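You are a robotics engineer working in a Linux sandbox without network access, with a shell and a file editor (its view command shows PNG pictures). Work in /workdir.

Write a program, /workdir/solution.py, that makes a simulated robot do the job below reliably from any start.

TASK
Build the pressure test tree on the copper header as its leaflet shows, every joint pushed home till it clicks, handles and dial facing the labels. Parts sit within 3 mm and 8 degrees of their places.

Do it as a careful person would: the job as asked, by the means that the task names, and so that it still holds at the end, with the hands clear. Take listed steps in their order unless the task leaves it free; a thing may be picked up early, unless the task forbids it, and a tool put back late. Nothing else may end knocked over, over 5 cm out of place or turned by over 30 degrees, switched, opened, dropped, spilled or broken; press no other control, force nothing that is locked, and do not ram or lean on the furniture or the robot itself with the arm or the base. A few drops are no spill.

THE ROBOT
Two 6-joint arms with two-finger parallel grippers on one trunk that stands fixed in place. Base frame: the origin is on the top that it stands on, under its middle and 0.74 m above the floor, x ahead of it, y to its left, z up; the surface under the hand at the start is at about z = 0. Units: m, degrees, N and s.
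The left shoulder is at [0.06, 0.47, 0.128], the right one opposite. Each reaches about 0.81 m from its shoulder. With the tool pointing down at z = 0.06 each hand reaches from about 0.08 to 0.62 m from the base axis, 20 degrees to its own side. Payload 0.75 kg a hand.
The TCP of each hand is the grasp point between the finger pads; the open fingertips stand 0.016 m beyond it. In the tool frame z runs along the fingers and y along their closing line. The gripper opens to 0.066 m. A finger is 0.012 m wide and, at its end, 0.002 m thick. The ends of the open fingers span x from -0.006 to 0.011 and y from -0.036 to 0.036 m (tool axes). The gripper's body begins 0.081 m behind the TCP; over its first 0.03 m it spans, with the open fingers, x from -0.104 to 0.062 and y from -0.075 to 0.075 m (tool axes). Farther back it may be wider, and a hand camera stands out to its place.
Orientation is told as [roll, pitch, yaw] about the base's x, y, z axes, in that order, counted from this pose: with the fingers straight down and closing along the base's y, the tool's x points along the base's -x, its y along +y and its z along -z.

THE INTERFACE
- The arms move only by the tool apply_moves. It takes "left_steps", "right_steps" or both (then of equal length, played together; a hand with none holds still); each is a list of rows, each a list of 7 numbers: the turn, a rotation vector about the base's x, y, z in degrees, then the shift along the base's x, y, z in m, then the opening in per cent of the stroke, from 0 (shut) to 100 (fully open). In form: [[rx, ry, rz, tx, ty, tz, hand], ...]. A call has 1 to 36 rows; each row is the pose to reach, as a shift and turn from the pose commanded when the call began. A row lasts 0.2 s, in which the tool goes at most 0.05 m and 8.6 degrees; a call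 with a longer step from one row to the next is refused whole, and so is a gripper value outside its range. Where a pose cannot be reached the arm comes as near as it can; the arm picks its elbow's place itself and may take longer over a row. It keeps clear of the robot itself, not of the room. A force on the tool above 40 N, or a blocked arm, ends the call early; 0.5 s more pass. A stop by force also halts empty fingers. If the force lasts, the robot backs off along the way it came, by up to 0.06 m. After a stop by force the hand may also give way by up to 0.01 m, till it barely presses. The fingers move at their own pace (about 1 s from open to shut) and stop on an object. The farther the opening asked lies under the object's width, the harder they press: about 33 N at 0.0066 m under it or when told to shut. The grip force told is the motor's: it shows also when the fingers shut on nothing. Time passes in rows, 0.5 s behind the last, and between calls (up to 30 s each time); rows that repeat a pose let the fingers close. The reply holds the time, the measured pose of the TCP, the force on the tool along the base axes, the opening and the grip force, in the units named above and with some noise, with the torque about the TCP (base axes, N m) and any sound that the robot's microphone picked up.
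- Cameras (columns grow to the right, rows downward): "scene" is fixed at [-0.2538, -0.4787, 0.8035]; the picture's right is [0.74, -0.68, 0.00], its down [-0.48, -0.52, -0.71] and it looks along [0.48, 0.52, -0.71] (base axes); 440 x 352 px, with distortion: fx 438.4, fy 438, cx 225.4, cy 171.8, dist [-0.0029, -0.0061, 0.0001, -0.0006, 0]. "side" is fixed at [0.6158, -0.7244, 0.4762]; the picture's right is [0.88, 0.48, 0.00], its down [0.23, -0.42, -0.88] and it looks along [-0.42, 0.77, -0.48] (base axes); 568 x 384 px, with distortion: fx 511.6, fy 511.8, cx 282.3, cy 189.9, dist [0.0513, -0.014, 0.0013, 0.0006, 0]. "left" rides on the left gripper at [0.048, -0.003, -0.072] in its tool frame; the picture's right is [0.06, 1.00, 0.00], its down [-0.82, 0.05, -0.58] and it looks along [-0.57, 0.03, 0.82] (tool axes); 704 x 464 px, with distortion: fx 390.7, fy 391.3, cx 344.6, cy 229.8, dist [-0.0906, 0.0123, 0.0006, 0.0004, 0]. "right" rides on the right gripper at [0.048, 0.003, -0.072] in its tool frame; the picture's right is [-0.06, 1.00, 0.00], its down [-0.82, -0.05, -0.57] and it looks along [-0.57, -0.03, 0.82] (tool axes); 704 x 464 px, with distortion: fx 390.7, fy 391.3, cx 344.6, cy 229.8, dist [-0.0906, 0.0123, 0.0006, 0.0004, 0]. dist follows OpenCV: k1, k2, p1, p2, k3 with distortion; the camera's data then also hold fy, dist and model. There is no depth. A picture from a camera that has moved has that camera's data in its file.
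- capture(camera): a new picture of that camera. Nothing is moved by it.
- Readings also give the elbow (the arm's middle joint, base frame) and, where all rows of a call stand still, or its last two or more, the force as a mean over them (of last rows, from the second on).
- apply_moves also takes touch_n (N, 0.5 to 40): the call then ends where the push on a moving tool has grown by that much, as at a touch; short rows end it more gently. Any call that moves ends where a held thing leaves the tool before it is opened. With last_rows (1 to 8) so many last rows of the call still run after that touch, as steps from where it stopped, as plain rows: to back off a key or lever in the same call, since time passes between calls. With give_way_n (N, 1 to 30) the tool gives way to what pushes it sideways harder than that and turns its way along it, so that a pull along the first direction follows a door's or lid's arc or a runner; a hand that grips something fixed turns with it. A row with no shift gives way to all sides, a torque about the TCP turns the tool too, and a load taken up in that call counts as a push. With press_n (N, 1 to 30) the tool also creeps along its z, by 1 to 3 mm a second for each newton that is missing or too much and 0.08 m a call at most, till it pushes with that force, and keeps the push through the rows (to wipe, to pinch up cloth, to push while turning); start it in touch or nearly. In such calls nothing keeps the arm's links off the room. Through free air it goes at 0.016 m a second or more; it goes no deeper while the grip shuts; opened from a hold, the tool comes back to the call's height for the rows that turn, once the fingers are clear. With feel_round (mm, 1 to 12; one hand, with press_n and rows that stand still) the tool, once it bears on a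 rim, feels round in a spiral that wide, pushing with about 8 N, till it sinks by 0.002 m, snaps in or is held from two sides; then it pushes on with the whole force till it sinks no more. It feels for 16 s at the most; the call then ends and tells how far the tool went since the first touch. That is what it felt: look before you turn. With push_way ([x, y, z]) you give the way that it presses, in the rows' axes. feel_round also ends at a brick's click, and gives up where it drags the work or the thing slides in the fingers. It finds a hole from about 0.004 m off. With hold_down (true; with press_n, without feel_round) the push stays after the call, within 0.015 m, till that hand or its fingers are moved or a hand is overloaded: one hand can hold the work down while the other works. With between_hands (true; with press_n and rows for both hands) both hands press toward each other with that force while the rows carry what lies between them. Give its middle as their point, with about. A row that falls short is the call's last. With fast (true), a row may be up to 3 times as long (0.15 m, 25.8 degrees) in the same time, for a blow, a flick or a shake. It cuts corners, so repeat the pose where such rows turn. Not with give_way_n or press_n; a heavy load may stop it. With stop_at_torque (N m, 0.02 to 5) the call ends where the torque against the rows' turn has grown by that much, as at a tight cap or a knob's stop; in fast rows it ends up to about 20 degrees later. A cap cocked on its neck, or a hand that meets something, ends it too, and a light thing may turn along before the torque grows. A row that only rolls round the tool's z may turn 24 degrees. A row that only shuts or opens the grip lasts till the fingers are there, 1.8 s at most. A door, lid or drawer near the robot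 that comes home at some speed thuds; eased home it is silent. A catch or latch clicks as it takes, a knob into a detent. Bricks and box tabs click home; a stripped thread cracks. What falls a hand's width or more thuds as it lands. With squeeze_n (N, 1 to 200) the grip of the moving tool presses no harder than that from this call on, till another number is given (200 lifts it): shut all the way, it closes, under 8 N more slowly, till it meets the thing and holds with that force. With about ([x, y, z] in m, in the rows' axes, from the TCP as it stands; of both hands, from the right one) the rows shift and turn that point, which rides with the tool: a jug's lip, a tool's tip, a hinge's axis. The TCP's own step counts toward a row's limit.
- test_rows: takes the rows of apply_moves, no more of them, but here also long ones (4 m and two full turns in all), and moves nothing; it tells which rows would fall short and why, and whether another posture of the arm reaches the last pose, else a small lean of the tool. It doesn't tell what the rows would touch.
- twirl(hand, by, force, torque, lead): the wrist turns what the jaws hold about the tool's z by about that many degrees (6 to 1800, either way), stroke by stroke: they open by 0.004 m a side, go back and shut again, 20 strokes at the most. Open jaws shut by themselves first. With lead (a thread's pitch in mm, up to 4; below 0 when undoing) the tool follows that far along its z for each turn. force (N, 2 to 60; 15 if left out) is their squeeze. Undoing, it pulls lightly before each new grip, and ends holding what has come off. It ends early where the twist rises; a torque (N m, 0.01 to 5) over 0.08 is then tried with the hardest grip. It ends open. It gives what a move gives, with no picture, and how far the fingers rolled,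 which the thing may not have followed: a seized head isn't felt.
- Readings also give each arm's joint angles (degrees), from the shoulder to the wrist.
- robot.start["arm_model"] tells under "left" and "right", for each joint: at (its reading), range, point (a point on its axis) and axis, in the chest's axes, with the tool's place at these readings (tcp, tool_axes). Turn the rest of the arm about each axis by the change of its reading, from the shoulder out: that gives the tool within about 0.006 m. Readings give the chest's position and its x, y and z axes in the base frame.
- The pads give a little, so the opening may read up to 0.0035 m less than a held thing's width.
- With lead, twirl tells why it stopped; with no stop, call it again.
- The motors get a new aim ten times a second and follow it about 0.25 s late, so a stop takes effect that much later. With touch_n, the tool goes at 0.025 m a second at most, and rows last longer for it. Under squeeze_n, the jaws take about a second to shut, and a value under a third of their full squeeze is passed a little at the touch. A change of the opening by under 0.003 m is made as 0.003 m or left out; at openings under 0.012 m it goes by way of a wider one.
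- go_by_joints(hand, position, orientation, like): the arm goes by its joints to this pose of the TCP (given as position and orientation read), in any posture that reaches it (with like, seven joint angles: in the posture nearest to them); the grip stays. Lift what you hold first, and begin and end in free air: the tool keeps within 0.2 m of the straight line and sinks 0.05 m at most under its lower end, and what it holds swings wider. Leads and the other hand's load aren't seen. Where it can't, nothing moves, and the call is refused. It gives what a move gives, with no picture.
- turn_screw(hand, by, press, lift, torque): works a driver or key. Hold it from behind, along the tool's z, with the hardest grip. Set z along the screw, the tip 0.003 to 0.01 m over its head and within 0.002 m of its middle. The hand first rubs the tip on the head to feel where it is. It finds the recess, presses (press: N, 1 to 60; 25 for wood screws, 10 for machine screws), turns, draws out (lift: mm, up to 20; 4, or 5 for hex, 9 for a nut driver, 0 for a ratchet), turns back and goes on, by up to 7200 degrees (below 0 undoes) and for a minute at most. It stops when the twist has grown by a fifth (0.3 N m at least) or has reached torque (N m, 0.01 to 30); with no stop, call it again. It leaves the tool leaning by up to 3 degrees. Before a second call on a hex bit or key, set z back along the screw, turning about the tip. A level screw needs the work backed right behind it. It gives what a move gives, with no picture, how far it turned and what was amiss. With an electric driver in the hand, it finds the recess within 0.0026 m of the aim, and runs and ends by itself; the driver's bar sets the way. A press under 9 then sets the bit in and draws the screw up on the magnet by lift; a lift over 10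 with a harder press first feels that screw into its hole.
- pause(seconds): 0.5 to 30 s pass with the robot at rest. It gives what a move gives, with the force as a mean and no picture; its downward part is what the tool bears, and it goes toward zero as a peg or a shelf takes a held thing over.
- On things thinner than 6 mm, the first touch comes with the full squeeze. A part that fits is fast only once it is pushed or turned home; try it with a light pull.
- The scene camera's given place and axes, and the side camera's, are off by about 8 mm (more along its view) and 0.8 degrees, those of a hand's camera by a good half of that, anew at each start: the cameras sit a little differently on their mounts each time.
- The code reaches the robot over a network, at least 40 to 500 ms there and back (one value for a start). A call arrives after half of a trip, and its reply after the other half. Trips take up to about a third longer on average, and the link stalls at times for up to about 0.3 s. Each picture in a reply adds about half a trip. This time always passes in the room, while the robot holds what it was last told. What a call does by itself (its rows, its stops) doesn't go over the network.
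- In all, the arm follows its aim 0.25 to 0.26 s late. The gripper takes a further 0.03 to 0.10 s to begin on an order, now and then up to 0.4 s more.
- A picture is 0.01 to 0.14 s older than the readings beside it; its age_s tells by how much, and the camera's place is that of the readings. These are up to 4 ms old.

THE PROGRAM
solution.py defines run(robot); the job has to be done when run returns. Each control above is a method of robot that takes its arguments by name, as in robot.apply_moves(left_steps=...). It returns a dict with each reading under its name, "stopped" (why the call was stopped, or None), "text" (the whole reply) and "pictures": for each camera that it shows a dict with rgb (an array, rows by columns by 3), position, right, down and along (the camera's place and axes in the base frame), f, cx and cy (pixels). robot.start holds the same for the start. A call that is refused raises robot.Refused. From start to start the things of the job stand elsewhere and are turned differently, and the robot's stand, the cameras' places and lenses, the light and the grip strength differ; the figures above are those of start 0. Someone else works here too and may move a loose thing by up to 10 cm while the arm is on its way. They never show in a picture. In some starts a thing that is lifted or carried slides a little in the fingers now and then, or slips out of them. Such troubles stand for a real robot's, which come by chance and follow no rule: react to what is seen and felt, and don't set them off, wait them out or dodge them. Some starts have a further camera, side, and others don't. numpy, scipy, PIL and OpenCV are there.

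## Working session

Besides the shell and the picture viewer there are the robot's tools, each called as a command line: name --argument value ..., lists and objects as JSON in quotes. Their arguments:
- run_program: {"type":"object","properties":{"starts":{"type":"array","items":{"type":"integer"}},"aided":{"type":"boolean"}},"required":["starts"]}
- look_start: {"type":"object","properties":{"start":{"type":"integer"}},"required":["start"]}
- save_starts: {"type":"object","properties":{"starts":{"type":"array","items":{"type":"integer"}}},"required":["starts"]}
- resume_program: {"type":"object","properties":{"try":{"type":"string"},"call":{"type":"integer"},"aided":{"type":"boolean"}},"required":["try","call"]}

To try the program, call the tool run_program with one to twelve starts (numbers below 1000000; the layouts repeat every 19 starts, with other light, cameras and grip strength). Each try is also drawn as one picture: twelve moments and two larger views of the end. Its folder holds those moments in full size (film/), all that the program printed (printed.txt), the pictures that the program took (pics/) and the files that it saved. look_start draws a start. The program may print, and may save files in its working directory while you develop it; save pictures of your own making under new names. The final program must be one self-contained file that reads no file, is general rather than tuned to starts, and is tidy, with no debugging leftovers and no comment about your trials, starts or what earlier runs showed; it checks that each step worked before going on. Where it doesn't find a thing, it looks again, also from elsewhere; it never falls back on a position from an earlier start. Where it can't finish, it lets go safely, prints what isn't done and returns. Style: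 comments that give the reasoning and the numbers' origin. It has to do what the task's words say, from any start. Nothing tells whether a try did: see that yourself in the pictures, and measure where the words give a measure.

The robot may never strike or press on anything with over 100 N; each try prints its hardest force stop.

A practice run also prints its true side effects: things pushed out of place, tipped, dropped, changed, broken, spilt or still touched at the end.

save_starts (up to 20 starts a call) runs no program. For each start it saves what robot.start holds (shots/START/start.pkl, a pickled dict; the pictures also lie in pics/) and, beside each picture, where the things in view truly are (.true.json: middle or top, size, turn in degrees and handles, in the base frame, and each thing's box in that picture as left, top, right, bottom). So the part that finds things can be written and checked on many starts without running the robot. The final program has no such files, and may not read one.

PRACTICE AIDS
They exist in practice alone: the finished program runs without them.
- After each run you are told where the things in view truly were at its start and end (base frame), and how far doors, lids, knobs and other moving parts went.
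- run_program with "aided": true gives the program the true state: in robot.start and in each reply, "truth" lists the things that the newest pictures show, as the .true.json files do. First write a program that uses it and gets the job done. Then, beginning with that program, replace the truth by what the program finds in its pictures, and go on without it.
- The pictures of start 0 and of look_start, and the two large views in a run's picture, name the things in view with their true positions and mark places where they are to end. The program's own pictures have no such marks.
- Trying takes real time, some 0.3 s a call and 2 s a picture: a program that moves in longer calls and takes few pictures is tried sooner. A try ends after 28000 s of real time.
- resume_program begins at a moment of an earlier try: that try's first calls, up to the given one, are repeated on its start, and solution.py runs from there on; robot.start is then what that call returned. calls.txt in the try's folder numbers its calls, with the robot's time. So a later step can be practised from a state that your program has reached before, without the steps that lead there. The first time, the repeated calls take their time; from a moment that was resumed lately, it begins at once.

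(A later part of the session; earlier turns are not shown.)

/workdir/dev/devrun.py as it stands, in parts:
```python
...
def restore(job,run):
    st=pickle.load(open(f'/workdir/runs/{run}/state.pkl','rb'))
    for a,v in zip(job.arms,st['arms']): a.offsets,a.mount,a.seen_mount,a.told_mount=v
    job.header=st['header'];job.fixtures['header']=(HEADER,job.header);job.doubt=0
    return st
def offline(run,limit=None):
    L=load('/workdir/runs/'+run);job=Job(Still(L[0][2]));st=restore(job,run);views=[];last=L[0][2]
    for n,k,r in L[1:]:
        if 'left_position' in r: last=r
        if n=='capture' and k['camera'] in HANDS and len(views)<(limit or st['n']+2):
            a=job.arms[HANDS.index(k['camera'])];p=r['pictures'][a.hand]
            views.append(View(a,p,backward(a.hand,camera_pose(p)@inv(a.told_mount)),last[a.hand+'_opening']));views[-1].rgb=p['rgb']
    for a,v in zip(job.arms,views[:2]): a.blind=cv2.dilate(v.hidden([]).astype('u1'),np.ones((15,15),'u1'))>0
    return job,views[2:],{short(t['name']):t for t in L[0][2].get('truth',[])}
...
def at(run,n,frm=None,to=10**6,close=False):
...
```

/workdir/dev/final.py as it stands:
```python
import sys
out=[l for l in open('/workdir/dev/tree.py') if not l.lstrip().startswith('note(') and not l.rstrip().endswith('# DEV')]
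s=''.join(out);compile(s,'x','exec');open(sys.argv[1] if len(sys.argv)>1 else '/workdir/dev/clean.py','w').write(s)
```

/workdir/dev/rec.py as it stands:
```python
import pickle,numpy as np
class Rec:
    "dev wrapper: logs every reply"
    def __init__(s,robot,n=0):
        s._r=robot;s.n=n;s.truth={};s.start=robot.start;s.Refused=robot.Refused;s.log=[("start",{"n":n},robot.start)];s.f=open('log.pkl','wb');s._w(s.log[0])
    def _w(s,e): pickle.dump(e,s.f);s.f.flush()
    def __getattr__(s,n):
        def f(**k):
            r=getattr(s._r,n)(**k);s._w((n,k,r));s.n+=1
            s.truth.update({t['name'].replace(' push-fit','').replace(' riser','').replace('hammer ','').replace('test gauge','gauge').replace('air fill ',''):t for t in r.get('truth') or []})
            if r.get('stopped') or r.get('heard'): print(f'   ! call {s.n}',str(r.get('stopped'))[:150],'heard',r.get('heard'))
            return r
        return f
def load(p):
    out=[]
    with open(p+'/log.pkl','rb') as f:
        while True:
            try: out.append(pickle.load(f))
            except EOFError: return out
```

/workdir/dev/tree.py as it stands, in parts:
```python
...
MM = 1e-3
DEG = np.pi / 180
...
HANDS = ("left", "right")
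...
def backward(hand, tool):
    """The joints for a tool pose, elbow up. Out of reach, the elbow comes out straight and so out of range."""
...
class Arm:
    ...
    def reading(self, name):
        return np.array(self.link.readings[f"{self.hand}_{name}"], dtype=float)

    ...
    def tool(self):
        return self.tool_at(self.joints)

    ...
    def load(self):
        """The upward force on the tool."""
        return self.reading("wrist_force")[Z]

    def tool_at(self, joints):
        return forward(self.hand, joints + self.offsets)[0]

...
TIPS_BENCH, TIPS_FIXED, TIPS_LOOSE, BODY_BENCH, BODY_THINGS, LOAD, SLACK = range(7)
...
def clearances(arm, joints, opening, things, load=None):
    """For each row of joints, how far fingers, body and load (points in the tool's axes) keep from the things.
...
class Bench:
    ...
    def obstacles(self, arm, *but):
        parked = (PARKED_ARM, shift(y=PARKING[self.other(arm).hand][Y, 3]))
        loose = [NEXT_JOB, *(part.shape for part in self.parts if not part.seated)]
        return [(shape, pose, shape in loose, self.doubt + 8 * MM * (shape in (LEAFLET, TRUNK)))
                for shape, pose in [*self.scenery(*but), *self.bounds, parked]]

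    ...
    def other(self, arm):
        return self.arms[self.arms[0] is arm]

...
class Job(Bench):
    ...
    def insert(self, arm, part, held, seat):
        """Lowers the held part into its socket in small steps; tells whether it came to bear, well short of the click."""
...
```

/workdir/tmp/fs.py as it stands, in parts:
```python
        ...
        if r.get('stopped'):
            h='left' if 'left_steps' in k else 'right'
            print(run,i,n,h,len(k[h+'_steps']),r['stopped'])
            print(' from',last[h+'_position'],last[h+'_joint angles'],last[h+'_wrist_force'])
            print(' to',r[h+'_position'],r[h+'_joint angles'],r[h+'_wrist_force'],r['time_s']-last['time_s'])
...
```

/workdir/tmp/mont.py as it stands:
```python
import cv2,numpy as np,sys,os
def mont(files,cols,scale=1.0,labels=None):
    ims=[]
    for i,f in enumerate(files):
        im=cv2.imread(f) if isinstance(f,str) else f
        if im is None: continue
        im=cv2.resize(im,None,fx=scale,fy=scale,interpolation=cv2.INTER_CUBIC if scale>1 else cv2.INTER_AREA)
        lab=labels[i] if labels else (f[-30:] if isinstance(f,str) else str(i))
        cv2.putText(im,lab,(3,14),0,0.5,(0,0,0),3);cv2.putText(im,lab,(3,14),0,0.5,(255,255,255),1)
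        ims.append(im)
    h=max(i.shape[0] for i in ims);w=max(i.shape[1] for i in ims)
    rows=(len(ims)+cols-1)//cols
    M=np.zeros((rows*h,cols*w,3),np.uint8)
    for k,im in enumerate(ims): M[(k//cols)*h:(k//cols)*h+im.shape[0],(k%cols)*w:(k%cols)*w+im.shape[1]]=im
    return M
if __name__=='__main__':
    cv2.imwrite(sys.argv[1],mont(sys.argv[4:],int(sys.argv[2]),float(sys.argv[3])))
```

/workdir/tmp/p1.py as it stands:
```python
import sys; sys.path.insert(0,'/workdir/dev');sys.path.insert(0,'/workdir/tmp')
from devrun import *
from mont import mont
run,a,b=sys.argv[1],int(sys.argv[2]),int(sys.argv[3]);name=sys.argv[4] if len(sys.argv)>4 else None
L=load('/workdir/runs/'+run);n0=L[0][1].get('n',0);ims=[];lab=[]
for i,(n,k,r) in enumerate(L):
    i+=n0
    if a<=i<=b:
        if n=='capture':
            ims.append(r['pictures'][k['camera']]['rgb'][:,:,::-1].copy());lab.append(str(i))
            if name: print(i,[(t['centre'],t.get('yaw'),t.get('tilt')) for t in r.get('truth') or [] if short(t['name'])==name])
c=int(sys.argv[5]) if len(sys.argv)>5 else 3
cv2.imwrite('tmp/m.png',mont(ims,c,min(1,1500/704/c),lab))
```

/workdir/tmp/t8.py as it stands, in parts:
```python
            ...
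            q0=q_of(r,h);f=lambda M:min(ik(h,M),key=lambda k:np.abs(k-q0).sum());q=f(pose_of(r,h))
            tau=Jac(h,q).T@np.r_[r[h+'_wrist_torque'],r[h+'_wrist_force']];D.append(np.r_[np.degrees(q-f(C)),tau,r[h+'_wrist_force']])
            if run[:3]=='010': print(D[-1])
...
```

run_program --starts '[0,8,24,29]' --aided true

```text
start 0: the program ran to its end; ended at 1737 s after 895 calls; force stops 0; side effects: none; picture: runs/026_start0/film.png
truly, at the start (base frame, m): red riser pipe middle [0.29, -0.192, 0.036], turned -90.0 degrees; red push-fit valve middle [0.185, 0.131, 0.017], turned 128.0 degrees; hammer arrestor middle [0.436, -0.226, 0.013], turned -33.0 degrees; blue riser pipe middle [0.22, -0.192, 0.036], turned -90.0 degrees; blue push-fit valve middle [0.146, 0.156, 0.017], turned 13.0 degrees; test gauge middle [0.09, -0.117, 0.011], turned 146.0 degrees; white riser pipe middle [0.36, -0.192, 0.036], turned -90.0 degrees; white push-fit valve middle [0.124, -0.061, 0.021], turned -158.0 degrees; air fill nipple middle [0.394, -0.055, 0.011], turned 58.0 degrees; pressure test tree leaflet middle [0.566, 0.058, 0.133], turned -88.0 degrees; shower trim plate middle [0.285, -0.48, 0.017], turned -90.0 degrees; shower lever middle [0.43, -0.488, 0.018], turned 180.0 degrees
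truly, at the end (base frame, m): red riser pipe middle [0.3, 0.085, 0.083], turned 57.0 degrees; red push-fit valve middle [0.293, 0.085, 0.132], turned -90.0 degrees; hammer arrestor middle [0.3, 0.085, 0.195], turned -23.0 degrees; blue riser pipe middle [0.3, 0.0, 0.083], turned -107.0 degrees; blue push-fit valve middle [0.293, 0.0, 0.132], turned -91.0 degrees; test gauge middle [0.298, 0.0, 0.192], turned -90.0 degrees; white riser pipe middle [0.3, -0.085, 0.083], turned -68.0 degrees; white push-fit valve middle [0.293, -0.085, 0.132], turned -90.0 degrees; air fill nipple middle [0.3, -0.085, 0.18], turned 108.0 degrees; shower trim plate middle [0.285, -0.48, 0.017], turned -90.0 degrees; shower valve leaflet middle [0.589, -0.72, 0.133], turned -90.0 degrees
and [1.7 0.2 0.2 0.6 0.1 -0.4] 0.71
  insert [0.7 -0.1 23.2] -0.60 20.6/1 15.9/-0 12.8/-0 11.2/0 7.3/-0 4.5/-0 3.7/0 2.7/4 2.6/7 [0.3 0.3 0.0 0.3 0.1 2.6] [2.4 1.3 7.1]
  sight gauge [-0.4 -0.3 -4.2 -0.1 0.0 0.2] 0.73 133 0.66
  socket [-0.1 0.0 1.4] -34.17 0.52
   truth ([0.299, 0.001, 0.193], -120.0, 1) seated True home False
== twist gauge: call 794 t=1553 cpu=125
twist gauge right 0.21 34.17 [0.0 0.0 72.2] 45.00
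  sight gauge [-0.2 -0.3 2.2 -1.2 -0.7 -0.1] 0.70 108 0.60
  socket [-1.3 -0.7 1.3] -31.92 0.92
  sight gauge [0.2 0.3 0.7 -1.0 0.1 0.2] 0.60 121 0.54
  socket [-2.3 -0.5 1.5] -31.25 0.60
  at grasp [-0.0 0.2 0.1 0.7 -0.2 -1.7] [-0.5 -2.1 -1.1]
  grip 21.20 22.00
  twisted [0.4 0.4 -0.2 0.2 -0.6 0.5] [-1.1 -1.4 -0.1]
  sight gauge [-0.0 -0.7 -0.3 -0.8 -0.2 -0.1] 0.59 111 0.51
  socket [-0.8 -0.2 1.3] -0.25 0.66
   truth ([0.299, 0.0, 0.193], -90.0, 1) seated True home False
== press gauge: call 812 t=1585 cpu=126
press left 0.69 16.00
  sight gauge [0.0 3.0 -0.3 -2.0 -0.0 -0.1] 0.77 111 0.70
  socket [-2.7 -0.2 1.2] -0.51 2.31
  over top [0.1 0.1 0.2 0.1 0.8 1.0] [3.0 -5.2 2.2]
   ! call 827 None heard snap
pushed True (1 -1 3|1.1 -0.2 0.4) (2 -3 13|-0.0 -0.2 0.3) (-1 2 14|-1.5 1.0 -1.0)
   truth ([0.298, 0.0, 0.192], -90.0, 1) seated True home True
== bring nipple: call 832 t=1624 cpu=126
pick nipple right 0.77 [-11.0 0.1 41.0] 90.00 [52.9 42.4 64.7 -6.3 72.4 83.0]
  sight nipple [-0.2 -0.2 -0.1 -0.3 -0.1 -0.7] 0.77 115 0.72
  sight nipple [-0.0 -0.2 -0.1 0.2 -0.1 -0.4] 0.78 122 0.72
  at grasp [-0.3 0.1 -0.1 0.8 -2.3 0.7] [-0.3 -0.3 1.1]
  grip 23.80 24.00
  in hand [-1.0 -0.9 0.4 -0.3 1.1 0.8] 0.64
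  in hand [-0.8 1.0 -0.1 0.3 0.1 -0.7] 0.54
  insert [0.1 0.3 23.3] -0.10 21.3/0 18.6/2 14.3/-0 10.7/0 8.6/-0 4.0/0 1.6/0 1.1/2 0.9/4 [0.1 -0.4 -0.1 -0.6 -0.5 0.9] [1.1 0.2 4.5]
  sight nipple [0.2 -0.1 0.9 -0.2 0.4 0.1] 0.76 94 0.66
  socket [-0.2 0.4 1.3] 15.93 0.25
   truth ([0.299, -0.085, 0.181], 108.0, 0) seated True home False
== press nipple: call 872 t=1695 cpu=128
press right 0.08 0.00
  sight nipple [-0.1 -0.5 2.6 -0.7 -0.2 -0.0] 0.78 69 0.69
  socket [-0.9 0.2 1.2] 18.51 0.57
  over top [0.1 -0.0 0.2 0.0 0.2 1.3] [2.0 4.2 1.6]
   ! call 889 None heard snap
pushed True (2 4 2|-2.3 0.7 -0.1) (-1 -1 2|-2.0 1.2 -0.1) (0 -1 11|-1.6 0.6 -0.2) (1 1 20|-0.5 0.1 -0.6) (-0 2 28|-0.7 0.8 -1.4)
   truth ([0.3, -0.085, 0.18], 108.0, 0) seated True home True
== end: call 895 t=1737 cpu=128
home [True, True, True, True, True, True, True, True, True]

start 8: the program ran to its end; ended at 526 s after 275 calls; force stops 0; side effects: none; picture: runs/026_start8/film.png
truly, at the start (base frame, m): red riser pipe middle [0.29, -0.092, 0.036], turned -90.0 degrees; red push-fit valve middle [0.424, 0.299, 0.021], turned 9.0 degrees; hammer arrestor middle [0.144, -0.004, 0.013], turned 171.0 degrees; blue riser pipe middle [0.22, -0.092, 0.036], turned -90.0 degrees; blue push-fit valve middle [0.087, 0.216, 0.02], turned -146.0 degrees; test gauge middle [0.172, 0.151, 0.011], turned 142.0 degrees; white riser pipe middle [0.36, -0.092, 0.036], turned -90.0 degrees; white push-fit valve middle [0.385, 0.073, 0.017], turned 71.0 degrees; air fill nipple middle [0.183, -0.208, 0.011], turned 110.0 degrees; pressure test tree leaflet middle [0.541, 0.03, 0.133], turned -90.0 degrees; shower trim plate middle [0.285, -0.38, 0.017], turned -90.0 degrees;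 shower lever middle [0.43, -0.388, 0.018], turned 180.0 degrees
truly, at the end (base frame, m): red riser pipe middle [0.3, 0.185, 0.083], turned -82.0 degrees; red push-fit valve middle [0.424, 0.299, 0.021], turned 9.0 degrees; hammer arrestor middle [0.144, -0.004, 0.013], turned 171.0 degrees; blue riser pipe middle [0.3, 0.1, 0.083], turned -138.0 degrees; blue push-fit valve middle [0.087, 0.216, 0.02], turned -146.0 degrees; test gauge middle [0.172, 0.151, 0.011], turned 142.0 degrees; white riser pipe middle [0.3, 0.015, 0.085], turned -150.0 degrees; white push-fit valve middle [0.401, 0.392, 0.017], turned -91.0 degrees; air fill nipple middle [0.183, -0.208, 0.011], turned 110.0 degrees; shower trim plate middle [0.285, -0.38, 0.017], turned -90.0 degrees; shower lever middle [0.43, -0.388, 0.018], turned 180.0 degrees; shower valve leaflet middle [0.589, -0.62, 0.133], turned -90.0 degrees; chrome sleeve middle [0.368, -0.8, 0.025], turned -90.0 degrees
s left 0.02 0.00
  sight red pipe [0.0 -0.6 0.0 -0.7 -0.0 -0.0] 1.00 25 0.00
   truth ([0.3, 0.185, 0.085], -82.0, 0) seated False home False
== search red pipe: call 164 t=348 cpu=73
  sight red pipe [-0.1 -0.1 -0.0 -0.3 -0.2 -0.0] 0.89 387 0.84
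   truth ([0.3, 0.185, 0.085], -82.0, 0) seated True home False
== press red pipe: call 173 t=373 cpu=73
press left 0.11 0.00
  sight red pipe [0.2 0.3 -0.0 0.3 -0.2 0.0] 1.00 26 0.95
  socket [-0.0 -0.4 0.0] -0.01 0.24
  over top [0.1 -0.1 -0.1 -1.0 -0.1 1.6] [0.8 -0.5 1.3]
   ! call 187 None heard snap
pushed True (-2 0 12|-0.5 -1.0 1.2) (1 -2 21|-0.4 -0.9 1.4) (1 -1 29|-0.2 -0.3 0.3)
   truth ([0.3, 0.185, 0.083], -82.0, 0) seated True home True
== bring blue pipe: call 192 t=402 cpu=74
pick blue pipe left 0.15 [-0.0 0.0 58.2] 45.00 [66.7 30.8 92.4 58.8 28.6 -82.3]
  sight blue pipe [-0.0 0.7 -0.0 -0.3 0.2 -0.7] 1.00 89 0.96
  sight blue pipe [0.1 0.1 -0.0 -0.2 -1.0 0.0] 0.98 102 0.94
  at grasp [-0.3 -0.0 -0.3 -0.7 -0.9 0.5] [-0.4 2.5 0.6]
  grip 14.20 15.90
  in hand [0.2 1.4 0.3 -0.6 0.8 -2.3] 0.76
  in hand [0.1 0.7 -0.1 0.1 0.0 1.2] 0.80
  insert [0.6 0.5 23.3] 0.90 20.7/4 17.3/1 14.7/2 11.9/2 8.5/2 5.0/3 3.6/3 2.3/3 2.2/7 [-0.2 -0.0 -0.1 -0.7 -1.0 2.2] [-0.4 -4.0 7.1]
  sight blue pipe [0.0 0.1 0.0 -0.2 -0.7 -0.0] 0.85 102 0.79
  socket [-0.2 -0.7 1.7] 30.01 0.05
   truth ([0.3, 0.1, 0.085], -138.0, 0) seated True home False
== press blue pipe: call 231 t=456 cpu=76
press left 0.01 0.00
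  sight blue pipe [-0.4 0.2 0.0 0.2 0.4 -0.0] 1.00 27 0.94
  socket [-0.1 -0.2 1.6] 30.02 0.47
  over top [-0.2 -0.1 -0.1 -0.1 0.3 0.9] [0.8 0.2 0.9]
   ! call 245 None heard snap
pushed True (1 -0 12|0.5 0.9 -0.4) (1 -1 17|0.8 1.5 -0.7)
   truth ([0.3, 0.1, 0.083], -138.0, 0) seated True home True
== bring white pipe: call 250 t=484 cpu=76
pick white pipe left 0.15 [-0.0 -0.0 58.2] 45.00 [53.7 43.3 67.9 43.1 44.2 -70.3]
  sight white pipe [0.2 0.1 -0.0 0.6 -1.4 0.0] 0.99 94 0.90
  sight white pipe [0.0 -0.4 0.0 0.3 -1.0 -0.4] 0.83 101 0.73
  at grasp [-0.1 -0.1 -0.2 0.0 -0.0 0.3] [-2.0 3.2 0.4]
  grip 14.20 15.90
  in hand [0.1 -0.4 -0.1 -2.2 -0.1 -0.1] 0.62
  in hand [-0.0 -14.9 0.0 -6.7 0.4 7.7] 0.21
  spots
STUCK the white pipe could not be laid down
   ! call 271 stopped in row 5 (left hand): the force on the tool changed by as much as was asked; the commanded pose now lies on the row's line, as far along as th heard None
== end: call 275 t=526 cpu=78
home [True, True, False, False, False, False, False, False, False]

start 24: the program ran to its end; ended at 1254 s after 792 calls; force stops 1, the hardest at 46 N; side effects: none; picture: runs/026_start24/film.png
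truly, at the start (base frame, m): red riser pipe middle [0.29, -0.192, 0.036], turned -90.0 degrees; red push-fit valve middle [0.409, 0.302, 0.02], turned 86.0 degrees; hammer arrestor middle [0.175, -0.305, 0.013], turned -78.0 degrees; blue riser pipe middle [0.22, -0.192, 0.036], turned -90.0 degrees; blue push-fit valve middle [0.252, 0.215, 0.029], turned -25.0 degrees; test gauge middle [0.333, -0.325, 0.011], turned -100.0 degrees; white riser pipe middle [0.36, -0.192, 0.036], turned -90.0 degrees; white push-fit valve middle [0.413, 0.058, 0.02], turned -110.0 degrees; air fill nipple middle [0.215, -0.055, 0.011], turned 20.0 degrees; shower trim plate middle [0.285, -0.48, 0.017], turned -90.0 degrees; shower lever middle [0.43, -0.488, 0.018], turned 180.0 degrees
truly, at the end (base frame, m): red riser pipe middle [0.3, 0.085, 0.083], turned -96.0 degrees; red push-fit valve middle [0.293, 0.085, 0.132], turned -91.0 degrees; hammer arrestor middle [0.299, 0.085, 0.195], turned -118.0 degrees; blue riser pipe middle [0.3, 0.0, 0.083], turned -103.0 degrees; blue push-fit valve middle [0.293, 0.0, 0.132], turned -89.0 degrees; test gauge middle [0.299, 0.0, 0.192], turned -90.0 degrees; white riser pipe middle [0.3, -0.085, 0.083], turned -79.0 degrees; white push-fit valve middle [0.293, -0.085, 0.132], turned -89.0 degrees; air fill nipple middle [0.299, -0.086, 0.18], turned 104.0 degrees; shower trim plate middle [0.285, -0.48, 0.017], turned -90.0 degrees; shower lever middle [0.43, -0.488, 0.018], turned 180.0 degrees; shower valve leaflet middle [0.589, -0.72, 0.133], turned -90.0 degrees
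6/1 15.2/-0 13.0/-1 11.0/-0 8.3/1 3.8/-0 1.4/-0 0.5/3 0.4/3 0.4/5 [0.3 0.2 -0.0 -0.2 -0.0 0.4] [-2.9 -1.4 5.3]
  sight gauge [0.5 0.0 -3.8 0.9 -1.1 -0.5] 0.92 89 0.87
  socket [0.9 -1.1 0.7] -33.80 0.48
   truth ([0.299, 0.0, 0.193], -124.0, 1) seated True home False
== twist gauge: call 688 t=1104 cpu=92
twist gauge right 0.21 33.80 [0.0 0.0 72.2] 45.00
  sight gauge [-0.2 -0.3 -2.9 -2.1 0.2 0.0] 0.77 112 0.67
  socket [-1.2 -0.8 0.8] -36.69 0.40
  sight gauge [0.0 -0.1 0.7 -0.4 0.1 0.4] 0.72 125 0.65
  socket [-1.5 -0.7 1.1] -36.03 0.48
  at grasp [0.2 -0.1 0.2 -0.8 0.9 0.2] [-1.2 -3.0 -0.1]
  grip 21.50 22.00
  twisted [0.0 0.2 0.2 0.7 -0.4 0.0] [-0.9 0.0 -0.6]
  sight gauge [0.0 -0.8 -0.6 -0.2 -0.1 -0.0] 0.60 105 0.53
  socket [-0.2 -0.1 0.7] -0.63 0.84
   truth ([0.299, -0.001, 0.193], -90.0, 1) seated True home False
== press gauge: call 706 t=1132 cpu=93
press right 0.62 16.00
  sight gauge [-0.0 -0.6 -1.2 -0.0 0.3 0.1] 0.58 119 0.51
  socket [-0.2 0.3 0.8] -1.84 1.41
  over top [0.0 0.1 0.2 -2.1 -0.8 1.5] [2.1 5.1 1.9]
   ! call 723 None heard snap
pushed True (2 4 2|-3.7 -0.2 0.2) (0 -2 2|-3.0 -0.7 -0.0) (-2 -1 12|-2.2 -1.8 -0.4) (-2 -3 17|-3.7 -0.7 -0.6) (-2 -2 25|-5.5 -0.5 -1.7)
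   truth ([0.299, 0.0, 0.192], -90.0, 1) seated True home True
== bring nipple: call 728 t=1160 cpu=94
pick nipple right 0.64 [-10.8 -1.8 35.0] 90.00 [79.9 40.6 67.9 -4.5 72.7 -66.9]
  sight nipple [-0.5 -0.1 0.8 -0.5 0.5 -0.9] 0.70 149 0.64
  sight nipple [-0.0 0.2 -0.1 -0.3 0.3 0.2] 0.70 152 0.65
  at grasp [0.0 -0.0 -0.2 0.4 0.2 0.4] [0.0 0.5 1.1]
  grip 23.80 24.00
  in hand [-1.7 -0.0 2.0 0.8 -1.9 -0.7] 0.69
  in hand [-2.1 -1.3 -0.2 -0.0 -0.1 -0.1] 0.74
  insert [-0.1 0.5 23.4] 0.40 19.4/0 18.6/3 14.8/1 11.9/0 9.3/2 4.4/2 3.4/2 1.0/1 0.9/4 0.8/6 [0.3 -0.6 0.3 -0.2 1.0 0.8] [-0.5 -0.3 6.5]
  sight nipple [0.4 0.6 -7.5 -0.4 0.5 -0.1] 0.95 109 0.87
  socket [-0.4 0.5 1.1] -7.54 0.73
   truth ([0.299, -0.086, 0.181], 104.0, 1) seated True home False
== press nipple: call 768 t=1217 cpu=96
press right 0.03 0.00
  sight nipple [0.3 -0.4 0.3 -0.7 -0.3 -0.1] 0.75 70 0.61
  socket [-1.1 0.2 1.0] -7.26 0.76
  over top [0.1 -0.0 0.1 -0.2 -0.8 2.5] [1.5 3.7 1.1]
   ! call 786 None heard snap
pushed True (0 1 0|-1.2 -0.4 -0.1) (-1 -0 5|-0.7 -0.4 -0.2) (-1 -0 14|-1.0 -0.6 -0.3) (-1 -0 20|-0.7 0.2 -0.7) (2 1 26|-1.3 0.6 -1.8)
   truth ([0.299, -0.086, 0.18], 104.0, 1) seated True home True
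== end: call 792 t=1254 cpu=96
home [True, True, True, True, True, True, True, True, True]

start 29: the program ran to its end; ended at 1221 s after 718 calls; force stops 0; side effects: none; picture: runs/026_start29/film.png
truly, at the start (base frame, m): red riser pipe middle [0.29, -0.192, 0.036], turned -90.0 degrees; red push-fit valve middle [0.392, 0.317, 0.02], turned 36.0 degrees; hammer arrestor middle [0.191, 0.039, 0.013], turned 49.0 degrees; blue riser pipe middle [0.22, -0.192, 0.036], turned -90.0 degrees; blue push-fit valve middle [0.381, 0.155, 0.019], turned 131.0 degrees; test gauge middle [0.37, 0.034, 0.011], turned 20.0 degrees; white riser pipe middle [0.36, -0.192, 0.036], turned -90.0 degrees; white push-fit valve middle [0.121, 0.197, 0.017], turned 118.0 degrees; air fill nipple middle [0.396, -0.092, 0.011], turned -11.0 degrees; pressure test tree leaflet middle [0.578, -0.027, 0.133], turned -88.0 degrees; shower trim plate middle [0.285, -0.48, 0.017], turned -90.0 degrees; shower lever middle [0.43, -0.488, 0.018], turned 180.0 degrees
truly, at the end (base frame, m): red riser pipe middle [0.3, 0.085, 0.083], turned -93.0 degrees; red push-fit valve middle [0.293, 0.085, 0.132], turned -94.0 degrees; hammer arrestor middle [0.3, 0.085, 0.195], turned 65.0 degrees; blue riser pipe middle [0.3, 0.0, 0.083], turned -49.0 degrees; blue push-fit valve middle [0.293, -0.001, 0.132], turned -88.0 degrees; test gauge middle [0.151, -0.069, 0.011], turned -60.0 degrees; white riser pipe middle [0.3, -0.085, 0.083], turned -74.0 degrees; white push-fit valve middle [0.293, -0.085, 0.132], turned -90.0 degrees; air fill nipple middle [0.396, -0.092, 0.011], turned -11.0 degrees; shower trim plate middle [0.285, -0.48, 0.017], turned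 -90.0 degrees; shower lever middle [0.43, -0.488, 0.018], turned 180.0 degrees; shower valve leaflet middle [0.589, -0.72, 0.133], turned -90.0 degrees
0 0.2 1.3]
  grip 24.20 26.10
  in hand [0.0 -0.1 -0.5 -1.7 -1.0 -0.5] 0.92
  in hand [-0.0 0.2 0.0 0.1 -0.0 -0.2] 0.90
  insert [0.9 -0.2 23.0] -0.80 21.5/0 21.2/4 20.7/8 felt 19.9/10 [-0.1 1.7 0.1 11.8 -0.4 19.9] [0.5 2.5 9.6]
  in hand [0.0 0.4 -1.2 -0.6 -1.4 -1.3] 0.84
  insert [-0.3 0.2 21.0] -0.20 19.9/0 15.5/0 11.7/1 9.0/0 5.6/0 4.3/0 2.2/0 0.7/3 0.4/4 0.4/8 [-0.3 0.5 -0.2 -0.3 0.2 0.4] [0.0 0.8 7.7]
  sight arrestor [-0.4 1.9 1.7 -1.6 -3.5 -1.2] 0.92 151 0.88
  socket [-1.6 -3.5 -0.0] -133.31 1.90
   truth ([0.302, 0.084, 0.196], 64.0, 1) seated True home False
== press arrestor: call 626 t=1034 cpu=93
press left 0.11 8.00
  sight arrestor [-0.7 0.4 -1.1 0.9 1.5 -0.1] 0.89 84 0.70
  socket [-0.7 -2.0 -0.1] -134.37 2.50
  over top [0.0 0.1 0.1 0.2 0.7 1.6] [2.2 -4.6 2.5]
   ! call 644 None heard snap
pushed True (1 -3 5|2.6 -0.3 1.1) (1 -1 12|0.7 -0.4 1.2) (-0 1 18|-0.2 0.8 0.9) (-2 2 21|-1.3 2.1 0.6) (-2 4 28|-1.6 3.1 -0.2)
   truth ([0.3, 0.085, 0.195], 65.0, 0) seated True home True
== bring gauge: call 649 t=1068 cpu=93
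pick gauge right 2.62 [9.8 -0.0 71.7] 75.00 [46.2 47.6 55.8 13.0 70.9 120.4]
  sight nipple [0.7 -0.2 0.0 0.1 -0.3 -1.3] 0.83 139 0.74
  sight gauge [-0.0 0.0 0.0 0.8 0.0 2.2] 1.00 81 0.98
  sight nipple [0.3 -0.2 -0.1 -0.4 -0.6 -0.5] 0.80 138 0.72
  sight gauge [0.7 -0.0 0.6 -1.0 0.2 -0.1] 0.95 117 0.93
  at grasp [0.1 -0.1 -0.1 0.7 0.3 0.4] [-1.7 -1.8 0.0]
  grip 51.00 51.00
  in hand [-1.8 1.1 -1.9 1.3 -2.0 0.4] 0.92
  in hand [-0.2 0.2 0.5 0.1 0.5 -0.3] 0.90
  in hand [0.1 -0.4 -0.2 -0.2 -0.3 0.5] 0.92
  in hand [-0.1 -0.0 -0.1 -0.0 -0.1 0.0] 0.91
  in hand [0.1 -0.2 -0.2 -0.1 -0.2 0.3] 0.92
  in hand [-0.0 -0.1 -0.2 -0.0 -0.2 0.1] 0.92
  in hand [-0.0 0.2 -0.1 0.1 -0.1 -0.2] 0.91
  in hand [0.1 0.2 0.2 0.1 0.2 -0.2] 0.88
  in hand [0.0 0.3 0.1 0.1 0.1 -0.4] 0.90
  in hand [0.1 -0.4 -0.1 -0.2 -0.2 0.5] 0.89
  spots 1.72 1.72 1.72 1.82 1.78 1.87 1.87 1.72 1.72
   ! call 689 stopped in row 32 (right hand): the arm was blocked; the commanded pose is now the measured one heard None
laid [130.0 -80.0 13.0] [0.5 -0.3 0.4 1.2 2.2 -0.3] [-0.6 -0.1 13.0]
   truth ([0.151, -0.069, 0.011], -60.0, 90) seated False home False
== search gauge: call 703 t=1168 cpu=102
   truth ([0.151, -0.069, 0.011], -60.0, 90) seated False home False
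== bring gauge: call 717 t=1211 cpu=105
== drag gauge: call 717 t=1211 cpu=106
STUCK no hand can get at the gauge
== end: call 718 t=1221 cpu=108
home [True, True, True, True, True, True, True, False, False]
```

```bash
cd /workdir; cut -c1-220 runs/026_start8/printed.txt | head -70; grep -n "!" runs/026_start24/printed.txt | grep -v "heard snap" | cut -c1-220; grep -n "!" runs/026_start29/printed.txt | grep -v "heard snap"| cut -c1-220;  grep -n "!" runs/026_start0/printed.txt | grep -v "heard snap"| cut -c1-220
```

```text
== prepared: call 85 t=173 cpu=45
header [310.29 100.62] missing []
pick white valve left 0.50 [-1.9 -6.7 57.0] 90.00 [50.4 44.4 61.0 -3.0 76.8 -149.0]
  sight white valve [0.1 -0.6 0.2 0.4 0.2 -0.7] 0.85 282 0.80
  sight white valve [0.2 0.2 -0.3 -0.1 0.2 0.1] 0.82 280 0.75
  at grasp [0.0 0.2 0.0 0.4 -0.5 0.3] [1.6 -0.5 1.5]
  grip 25.70 27.00
  in hand [-0.3 -0.7 -0.7 -1.9 1.5 0.1] 0.60
  spots 1.77 1.77 1.77 1.77 1.77 1.89 1.77 1.77 1.77
laid [410.0 400.0 17.0] [0.1 -0.2 -0.0 -0.1 0.1 -2.7] [-1.6 0.5 3.7]
== search white valve: call 114 t=268 cpu=68
   truth ([0.401, 0.392, 0.017], -91.0, 90) seated False home False
== bring red pipe: call 121 t=278 cpu=71
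pick red pipe right 0.08 [0.7 0.8 58.1] 60.00 [41.7 13.2 128.0 98.4 42.9 -133.9]
  sight red pipe [0.1 0.1 -0.0 -1.1 -0.6 0.0] 0.60 72 0.52
  sight white pipe [0.1 0.1 -0.0 -1.3 0.8 0.1] 0.96 32 0.91
  sight red pipe [-0.0 -0.1 0.0 0.2 -0.3 -0.2] 0.50 110 0.43
  at grasp [0.1 -0.1 0.1 0.3 -0.1 0.2] [-1.2 -2.1 0.6]
  grip 14.50 15.90
  in hand [-0.5 -1.1 0.7 7.6 0.9 9.1] 0.85
  in hand [0.1 1.1 -0.2 0.6 -0.2 -0.8] 0.85
  insert [-0.8 0.3 23.3] 1.60 20.4/2 16.2/0 12.8/1 7.5/1 4.2/2 1.6/2 1.7/4 1.6/5 1.6/5 1.6/9 [0.1 -0.4 0.2 -0.8 1.0 1.6] [-0.2 0.5 8.7]
  sight red pipe [-0.1 0.0 -0.0 1.0 -0.0 -0.3] 0.98 61 0.95
  socket [1.0 -0.0 1.4] -135.01 0.08
   truth ([0.3, 0.185, 0.085], -82.0, 0) seated True home False
== press red pipe: call 161 t=340 cpu=73
press left 0.02 0.00
  sight red pipe [0.0 -0.6 0.0 -0.7 -0.0 -0.0] 1.00 25 0.00
   truth ([0.3, 0.185, 0.085], -82.0, 0) seated False home False
== search red pipe: call 164 t=348 cpu=73
  sight red pipe [-0.1 -0.1 -0.0 -0.3 -0.2 -0.0] 0.89 387 0.84
   truth ([0.3, 0.185, 0.085], -82.0, 0) seated True home False
== press red pipe: call 173 t=373 cpu=73
press left 0.11 0.00
  sight red pipe [0.2 0.3 -0.0 0.3 -0.2 0.0] 1.00 26 0.95
  socket [-0.0 -0.4 0.0] -0.01 0.24
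  over top [0.1 -0.1 -0.1 -1.0 -0.1 1.6] [0.8 -0.5 1.3]
   ! call 187 None heard snap
pushed True (-2 0 12|-0.5 -1.0 1.2) (1 -2 21|-0.4 -0.9 1.4) (1 -1 29|-0.2 -0.3 0.3)
   truth ([0.3, 0.185, 0.083], -82.0, 0) seated True home True
== bring blue pipe: call 192 t=402 cpu=74
pick blue pipe left 0.15 [-0.0 0.0 58.2] 45.00 [66.7 30.8 92.4 58.8 28.6 -82.3]
  sight blue pipe [-0.0 0.7 -0.0 -0.3 0.2 -0.7] 1.00 89 0.96
  sight blue pipe [0.1 0.1 -0.0 -0.2 -1.0 0.0] 0.98 102 0.94
  at grasp [-0.3 -0.0 -0.3 -0.7 -0.9 0.5] [-0.4 2.5 0.6]
  grip 14.20 15.90
  in hand [0.2 1.4 0.3 -0.6 0.8 -2.3] 0.76
  in hand [0.1 0.7 -0.1 0.1 0.0 1.2] 0.80
  insert [0.6 0.5 23.3] 0.90 20.7/4 17.3/1 14.7/2 11.9/2 8.5/2 5.0/3 3.6/3 2.3/3 2.2/7 [-0.2 -0.0 -0.1 -0.7 -1.0 2.2] [-0.4 -4.0 7.1]
  sight blue pipe [0.0 0.1 0.0 -0.2 -0.7 -0.0] 0.85 102 0.79
  socket [-0.2 -0.7 1.7] 30.01 0.05
   truth ([0.3, 0.1, 0.085], -138.0, 0) seated True home False
== press blue pipe: call 231 t=456 cpu=76
press left 0.01 0.00
  sight blue pipe [-0.4 0.2 0.0 0.2 0.4 -0.0] 1.00 27 0.94
  socket [-0.1 -0.2 1.6] 30.02 0.47
  over top [-0.2 -0.1 -0.1 -0.1 0.3 0.9] [0.8 0.2 0.9]
   ! call 245 None heard snap
pushed True (1 -0 12|0.5 0.9 -0.4) (1 -1 17|0.8 1.5 -0.7)
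   truth ([0.3, 0.1, 0.083], -138.0, 0) seated True home True
== bring white pipe: call 250 t=484 cpu=76
pick white pipe left 0.15 [-0.0 -0.0 58.2] 45.00 [53.7 43.3 67.9 43.1 44.2 -70.3]
  sight white pipe [0.2 0.1 -0.0 0.6 -1.4 0.0] 0.99 94 0.90
  sight white pipe [0.0 -0.4 0.0 0.3 -1.0 -0.4] 0.83 101 0.73
  at grasp [-0.1 -0.1 -0.2 0.0 -0.0 0.3] [-2.0 3.2 0.4]
  grip 14.20 15.90
  in hand [0.1 -0.4 -0.1 -2.2 -0.1 -0.1] 0.62
  in hand [-0.0 -14.9 0.0 -6.7 0.4 7.7] 0.21
  spots
STUCK the white pipe could not be laid down
45:   ! call 208 stopped in row 3 (left hand): it sank and bears again, or is held from two sides; the commanded pose is now the measured one heard None
145:   ! call 484 stopped in row 17 (right hand): the force on the tool passed its limit at 46 N (the readings are from after the stop); the commanded pose is now the m heard None
109:   ! call 391 stopped in row 3 (left hand): it sank and bears again, or is held from two sides; the commanded pose is now the measured one heard None
236:   ! call 689 stopped in row 32 (right hand): the arm was blocked; the commanded pose is now the measured one heard None
14:   ! call 105 stopped in row 7 (right hand): the held thing left the tool; the commanded pose is now the measured one heard thud
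31:   ! call 143 stopped in row 3 (right hand): it sank and bears again, or is held from two sides; the commanded pose is now the measured one heard None
52:   ! call 206 stopped in row 3 (left hand): it sank and bears again, or is held from two sides; the commanded pose is now the measured one heard None
73:   ! call 264 stopped in row 3 (right hand): it sank and bears again, or is held from two sides; the commanded pose is now the measured one heard None
93:   ! call 309 stopped in row 19 (left hand): the held thing left the tool; the commanded pose is now the measured one heard thud
112:   ! call 358 stopped in row 3 (right hand): the arm was blocked; the commanded pose is now the measured one heard None
114:   ! call 360 stopped in row 7 (right hand): the arm was blocked; the commanded pose is now the measured one heard None
```

```bash
cd /workdir; export OMP_NUM_THREADS=1 OPENBLAS_NUM_THREADS=1; grep -h "^header" runs/02*/printed.txt; python tmp/p1.py 026_start8 250 275 "white pipe" 2; echo; grep -v "^  sight" runs/026_start24/printed.txt | grep -B8 -A12 "call 484" | cut -c1-220; echo;  grep -v "^  sight" runs/026_start0/printed.txt | grep -B8 -A14 "call 358" | cut -c1-220
```

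```text
header [301.74   0.71] missing []
header [301.53  -2.5 ] missing []
header [298.02  -1.75] missing []
header [310.29 100.62] missing []
253 [([0.36, -0.092, 0.036], -90.0, 0)]
257 [([0.36, -0.092, 0.036], -90.0, 0)]
268 [([0.362, -0.094, 0.082], -90.0, 2)]
270 [([0.301, 0.014, 0.154], -150.0, 4)]

   ! call 456 None heard snap
pushed True (-1 0 3|-3.7 0.2 -0.2) (2 2 6|-2.2 -0.6 -6.6) (-1 -1 13|-1.3 -1.4 -8.2) (0 -0 16|-1.2 -1.3 -13.1)
   truth ([0.293, -0.001, 0.132], -90.0, 2) seated True home True
== bring white valve: call 463 t=778 cpu=78
pick white valve right 2.02 [-10.4 -3.6 57.0] 90.00 [57.4 55.0 41.2 3.0 68.5 77.9]
  at grasp [-0.3 0.1 -0.0 -0.5 1.4 -1.7] [-3.5 -6.2 0.4]
  grip 25.70 27.00
  in hand [-0.1 0.6 0.4 0.1 -0.9 1.3] 0.64
   ! call 484 stopped in row 17 (right hand): the force on the tool passed its limit at 46 N (the readings are from after the stop); the commanded pose is now the m heard None
  in hand [-1.1 -1.1 -0.2 0.6 0.2 -1.5] 0.78
  in hand [1.3 0.0 0.1 -0.2 -0.2 0.1] 0.77
  insert [-0.4 0.4 24.3] 0.00 22.5/-0 20.4/0 17.0/0 11.9/1 10.2/1 6.3/0 4.3/2 1.3/0 [-0.2 0.1 -0.0 -0.5 1.0 1.3] [-1.2 1.2 0.4]
reversed
  in hand [2.1 3.3 2.0 -0.4 0.4 -0.6] 0.79
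  in hand [-0.2 -1.0 -0.4 -0.4 -0.0 0.5] 0.51
  insert [0.4 -0.9 22.9] -0.10 20.2/1 17.2/1 15.1/4 14.7/5 [0.5 -0.4 0.1 0.6 0.5 14.7] [1.9 1.5 4.6]
  socket [-0.5 1.1 15.0] 29.78 0.55
   truth ([0.294, -0.089, 0.147], -60.0, 1) seated True home False
== twist white valve: call 522 t=871 cpu=84
twist white valve right 0.23 -29.78 [-1.1 -0.0 58.1] 60.00
  socket [0.4 0.6 14.7] 28.90 0.57

== bring red valve: call 323 t=664 cpu=72
pick red valve right 4.02 [-1.8 -6.8 13.0] 90.00 [101.7 0.3 133.9 -0.9 46.1 0.6]
  at grasp [0.0 0.2 0.0 0.2 0.9 -0.1] [0.5 0.8 1.5]
  grip 25.50 27.00
  in hand [-0.8 -0.4 0.5 -1.3 0.9 0.8] 0.61
  in hand [0.1 0.2 0.1 0.2 0.1 -0.3] 0.38
  insert [0.3 -0.7 20.6] 0.60 20.0/1 15.2/2 13.3/-0 10.7/0 5.4/0 4.2/1 1.0/-0 [-0.1 -0.0 -0.1 0.3 -0.1 1.0] [1.0 -0.4 -0.2]
reversed
   ! call 358 stopped in row 3 (right hand): the arm was blocked; the commanded pose is now the measured one heard None
  in hand [0.6 -0.9 0.9 -0.0 -0.9 -0.9] 0.48
   ! call 360 stopped in row 7 (right hand): the arm was blocked; the commanded pose is now the measured one heard None
  in hand [-1.0 -1.1 0.4 -1.3 -0.5 -1.2] 0.46
  in hand [1.0 0.0 -0.3 -0.7 0.3 -0.2] 0.72
  insert [-0.0 0.1 23.4] -0.40 20.7/-0 18.9/2 14.8/0 13.7/2 12.7/4 9.0/4 6.5/5 [0.1 -0.2 -0.0 0.5 0.1 6.5] [-0.9 -1.8 5.1]
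  socket [0.7 0.5 6.7] 121.23 1.47
   truth ([0.303, 0.078, 0.14], 31.0, 2) seated True home False
== twist red valve: call 380 t=759 cpu=78
twist red valve left 0.47 -121.23 [-1.1 -0.3 39.1] 30.00
  socket [0.4 -0.7 6.9] 121.30 2.09
  socket [0.2 -0.6 6.9] 121.02 2.07
  at grasp [-0.3 -0.1 -0.2 -0.8 -1.2 -1.3] [0.2 -0.4 1.3]
  grip 28.70 30.20
  twisted [0.3 0.8 -0.3 2.6 -0.9 -0.5] [0.5 -1.4 0.3]
```

View /workdir/tmp/m.png

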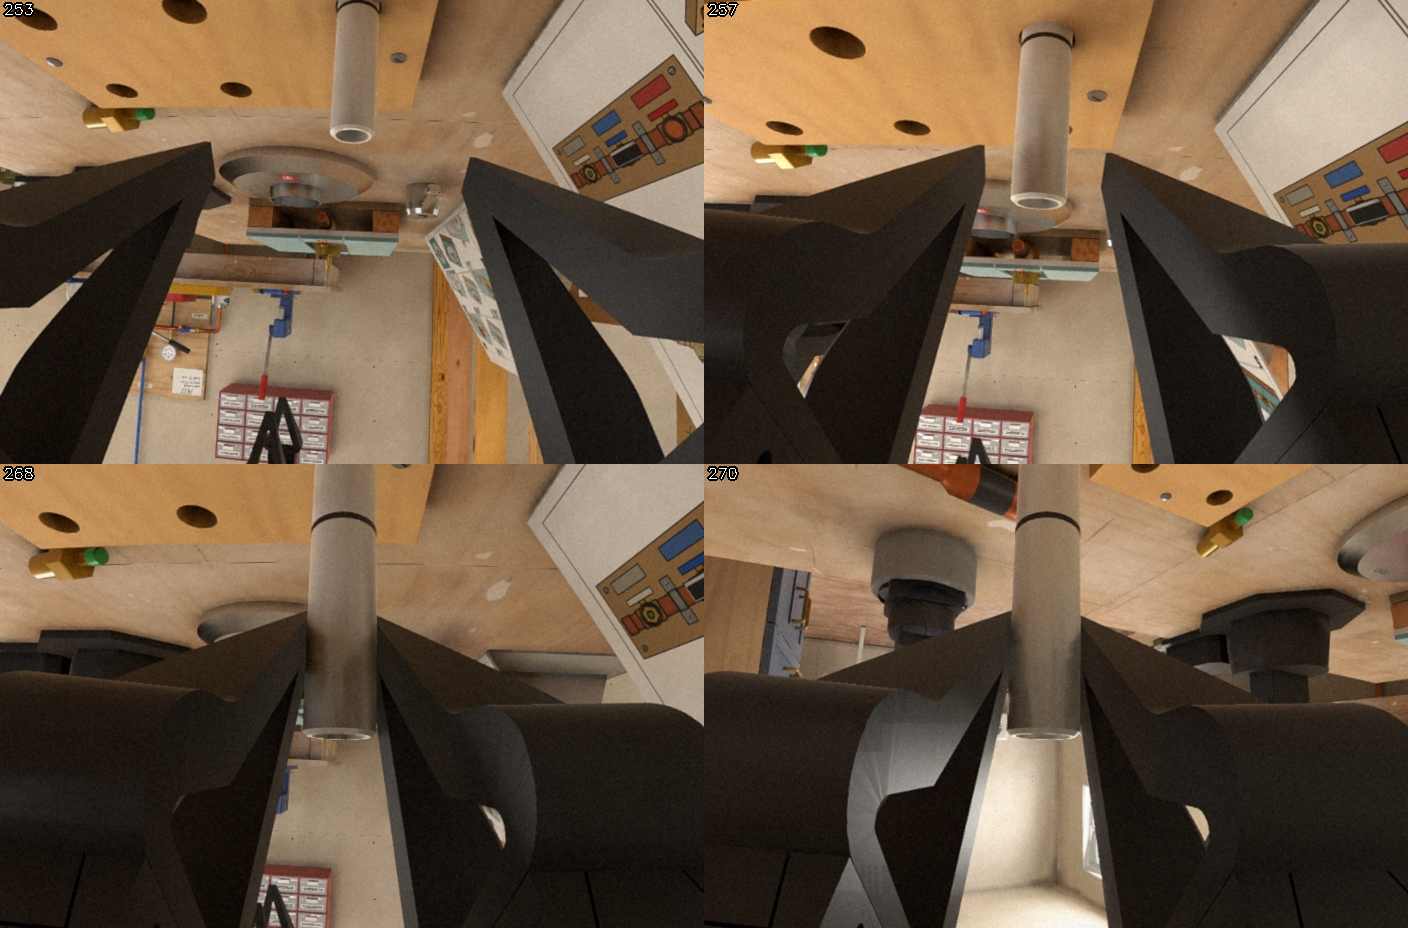

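```bash
cd /workdir; export OMP_NUM_THREADS=1 OPENBLAS_NUM_THREADS=1; cat > tmp/b1.py <<'EOF'
import sys; sys.path.insert(0,'/workdir/dev');sys.path.insert(0,'/workdir/tmp')
from devrun import *
import glob
run,n=sys.argv[1],int(sys.argv[2])
ck=max(int(f.split('_')[-1][:-4]) for f in glob.glob(f'runs/{run}/ck_*.pkl') if int(f.split('_')[-1][:-4])<n)
job,views,truth=at(run,ck,10**6,n)
L=load('/workdir/runs/'+run);n0=L[0][1].get('n',0)
name,k,r=L[n-n0];hand='left' if 'left_steps' in k else 'right';arm=job.arms[HANDS.index(hand)]
prev=[x[2] for x in L[:n-n0] if 'left_position' in x[2]][-1]
print(r['stopped'],r['time_s']-prev['time_s']);print(r['text'][:900])
job.link.readings=prev;p0=arm.read_pose;rows=np.array(k[hand+'_steps'])
print('other',job.other(arm).tool[:3,3],job.other(arm).joints/DEG)
names={id(v):k for k,v in vars(tree).items() if isinstance(v,Shape)};names.update({id(p.shape):p.name for p in job.parts})
things=job.obstacles(arm)
def show(j,tag):
    T=np.array([clearances(arm,j[None],arm.opening,[t])[0] for t in things])
    w=T[:,[TIPS_FIXED,TIPS_LOOSE,BODY_THINGS]].min(1);o=np.argsort(w)[:2]
    print(tag,arm.tool_at(j)[:3,3]/MM,j/DEG,[(names.get(id(things[i][0]),'?'),round(w[i]/MM)) for i in o],'bench',round(T[0,BODY_BENCH]/MM))
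show(arm.joints,'from')
for i,row in enumerate(rows):
    p=p0.copy();p[:3,:3]=Rotation.from_rotvec(row[:3]*DEG).as_matrix()@p[:3,:3];p[:3,3]+=row[3:6]
    show(backward(hand,p),i+1)
job.link.readings=r;show(arm.joints,'end');print(arm.reading('wrist_force'),arm.reading('wrist_torque'),arm.reading('joint angles'))
EOF
python tmp/b1.py 026_start24 484
```

```text
stopped in row 17 (right hand): the force on the tool passed its limit at 46 N (the readings are from after the stop); the commanded pose is now the measured one 4.0
time_s: 817.6
left_position: [0.2685, 0.4562, 0.2881]
left_orientation: [1.8, -0.8, -3.3]
left_wrist_force: [1.4, 0.0, -0.3]
left_wrist_torque: [0.0, 0.0, 0.03]
left_opening: 0.0659
left_grip_force: 0.1
left_joint angles: [5.6, -27.6, 0.0, 104.9, -1.9, 102.0, 1.8]
left_elbow: [-0.0261, 0.4781, 0.421]
right_position: [0.4115, -0.1091, 0.1771]
right_orientation: [-67.8, 14.8, 91.7]
right_wrist_force: [0.5, 1.9, -1.5]
right_wrist_torque: [-0.07, -0.01, -0.06]
right_opening: 0.0257
right_grip_force: 33.3
right_joint angles: [66.1, 17.7, 0.0, 101.4, -79.2, 63.3, 6.8]
right_elbow: [0.1202, -0.3351, 0.3959]
right joints allow a turn about the tool's z of: [160.0, -180.0]
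chest position: [0.0002, 0.0001, 0.1281]
chest axes: [[1.0, 0.0001, 0.0], [-0.0001, 1.0, 0.0], [0.0, 0.0, 1.0]]
stops so far: 1, the hardest at 46 N
stopped in row 17 (right hand): the force on the tool passed its limit at 46 N
other [0.27 0.45 0.29] [  5.54 -27.68 104.9   -1.87 101.94   1.85]
from [553.06 -38.28 303.87] [ 56.92  53.77  14.68 -63.76  75.91 -15.21] [('LEAFLET', 95), ('TRUNK', 229)] bench 218
1 [534.7  -43.5  301.47] [ 58.06  41.44  38.45 -66.38  71.35  -6.66] [('LEAFLET', 109), ('TRUNK', 236)] bench 249
2 [517.04 -50.46 297.3 ] [ 59.1   35.12  50.29 -67.74  69.37  -3.5 ] [('LEAFLET', 122), ('TRUNK', 229)] bench 246
3 [500.35 -58.79 291.71] [ 60.05  30.07  59.76 -68.92  67.83  -1.28] [('LEAFLET', 133), ('TRUNK', 223)] bench 242
4 [484.7  -68.21 284.88] [ 60.91  25.73  68.   -70.05  66.48   0.55] [('LEAFLET', 142), ('TRUNK', 217)] bench 236
5 [470.15 -78.47 276.94] [ 61.67  21.91  75.42 -71.19  65.24   2.17] [('LEAFLET', 149), ('TRUNK', 212)] bench 229
6 [456.67 -89.4  268.02] [ 62.34  18.49  82.24 -72.38  64.05   3.71] [('LEAFLET', 156), ('TRUNK', 208)] bench 221
7 [ 444.23 -100.82  258.22] [ 62.92  15.42  88.6  -73.65  62.91   5.23] [('LEAFLET', 161), ('TRUNK', 203)] bench 211
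8 [ 432.8  -112.59  247.64] [ 63.41  12.67  94.56 -75.02  61.79   6.77] [('blue valve', 86), ('LEAFLET', 164)] bench 200
9 [ 422.33 -124.61  236.36] [ 63.81  10.21 100.2  -76.51  60.69   8.39] [('blue valve', 77), ('TRUNK', 197)] bench 189
10 [ 412.78 -136.78  224.43] [ 64.11   8.03 105.56 -78.15  59.62  10.11] [('blue valve', 63), ('TRUNK', 196)] bench 177
11 [ 406.73 -142.51  211.23] [ 64.48   7.61 108.79 -79.47  59.17  11.25] [('blue valve', 50), ('TRUNK', 194)] bench 164
12 [ 408.3  -130.57  195.55] [ 65.21  11.36 106.66 -79.43  60.35  10.36] [('blue valve', 27), ('white pipe', 40)] bench 148
13 [ 409.78 -119.38  179.31] [ 65.85  15.09 104.49 -79.34  61.47   9.38] [('blue valve', 5), ('white pipe', 24)] bench 132
14 [ 411.15 -108.98  162.56] [ 66.42  18.81 102.27 -79.22  62.55   8.32] [('blue valve', -6), ('white pipe', 6)] bench 115
15 [412.4  -99.38 145.33] [ 66.92  22.5  100.   -79.07  63.58   7.17] [('blue valve', -5), ('white pipe', -2)] bench 99
16 [413.55 -90.61 127.65] [ 67.36  26.17  97.68 -78.9   64.58   5.94] [('white pipe', -5), ('blue valve', -3)] bench 81
17 [414.58 -82.69 109.58] [ 67.76  29.83  95.32 -78.72  65.55   4.65] [('blue valve', -7), ('blue pipe', -4)] bench 64
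18 [415.5  -75.64  91.15] [ 68.1   33.47  92.92 -78.52  66.5    3.29] [('blue valve', -7), ('HEADER', -5)] bench 46
19 [416.29 -69.47  72.4 ] [ 68.41  37.09  90.48 -78.32  67.43   1.88] [('blue valve', -17), ('HEADER', -7)] bench 28
20 [416.96 -64.19  53.38] [ 68.67  40.7   87.99 -78.13  68.34   0.4 ] [('blue valve', -19), ('HEADER', -12)] bench 10
21 [417.51 -59.81  34.13] [ 68.9   44.3   85.46 -77.93  69.25  -1.13] [('blue valve', -13), ('HEADER', -11)] bench -8
end [ 414.31 -110.85  177.62] [ 66.09  17.64 101.44 -79.21  63.18   6.82] [('blue valve', 4), ('white pipe', 18)] bench 129
[ 0.5  1.9 -1.5] [-0.07 -0.01 -0.06] [ 66.1  17.7   0.  101.4 -79.2  63.3   6.8]
```

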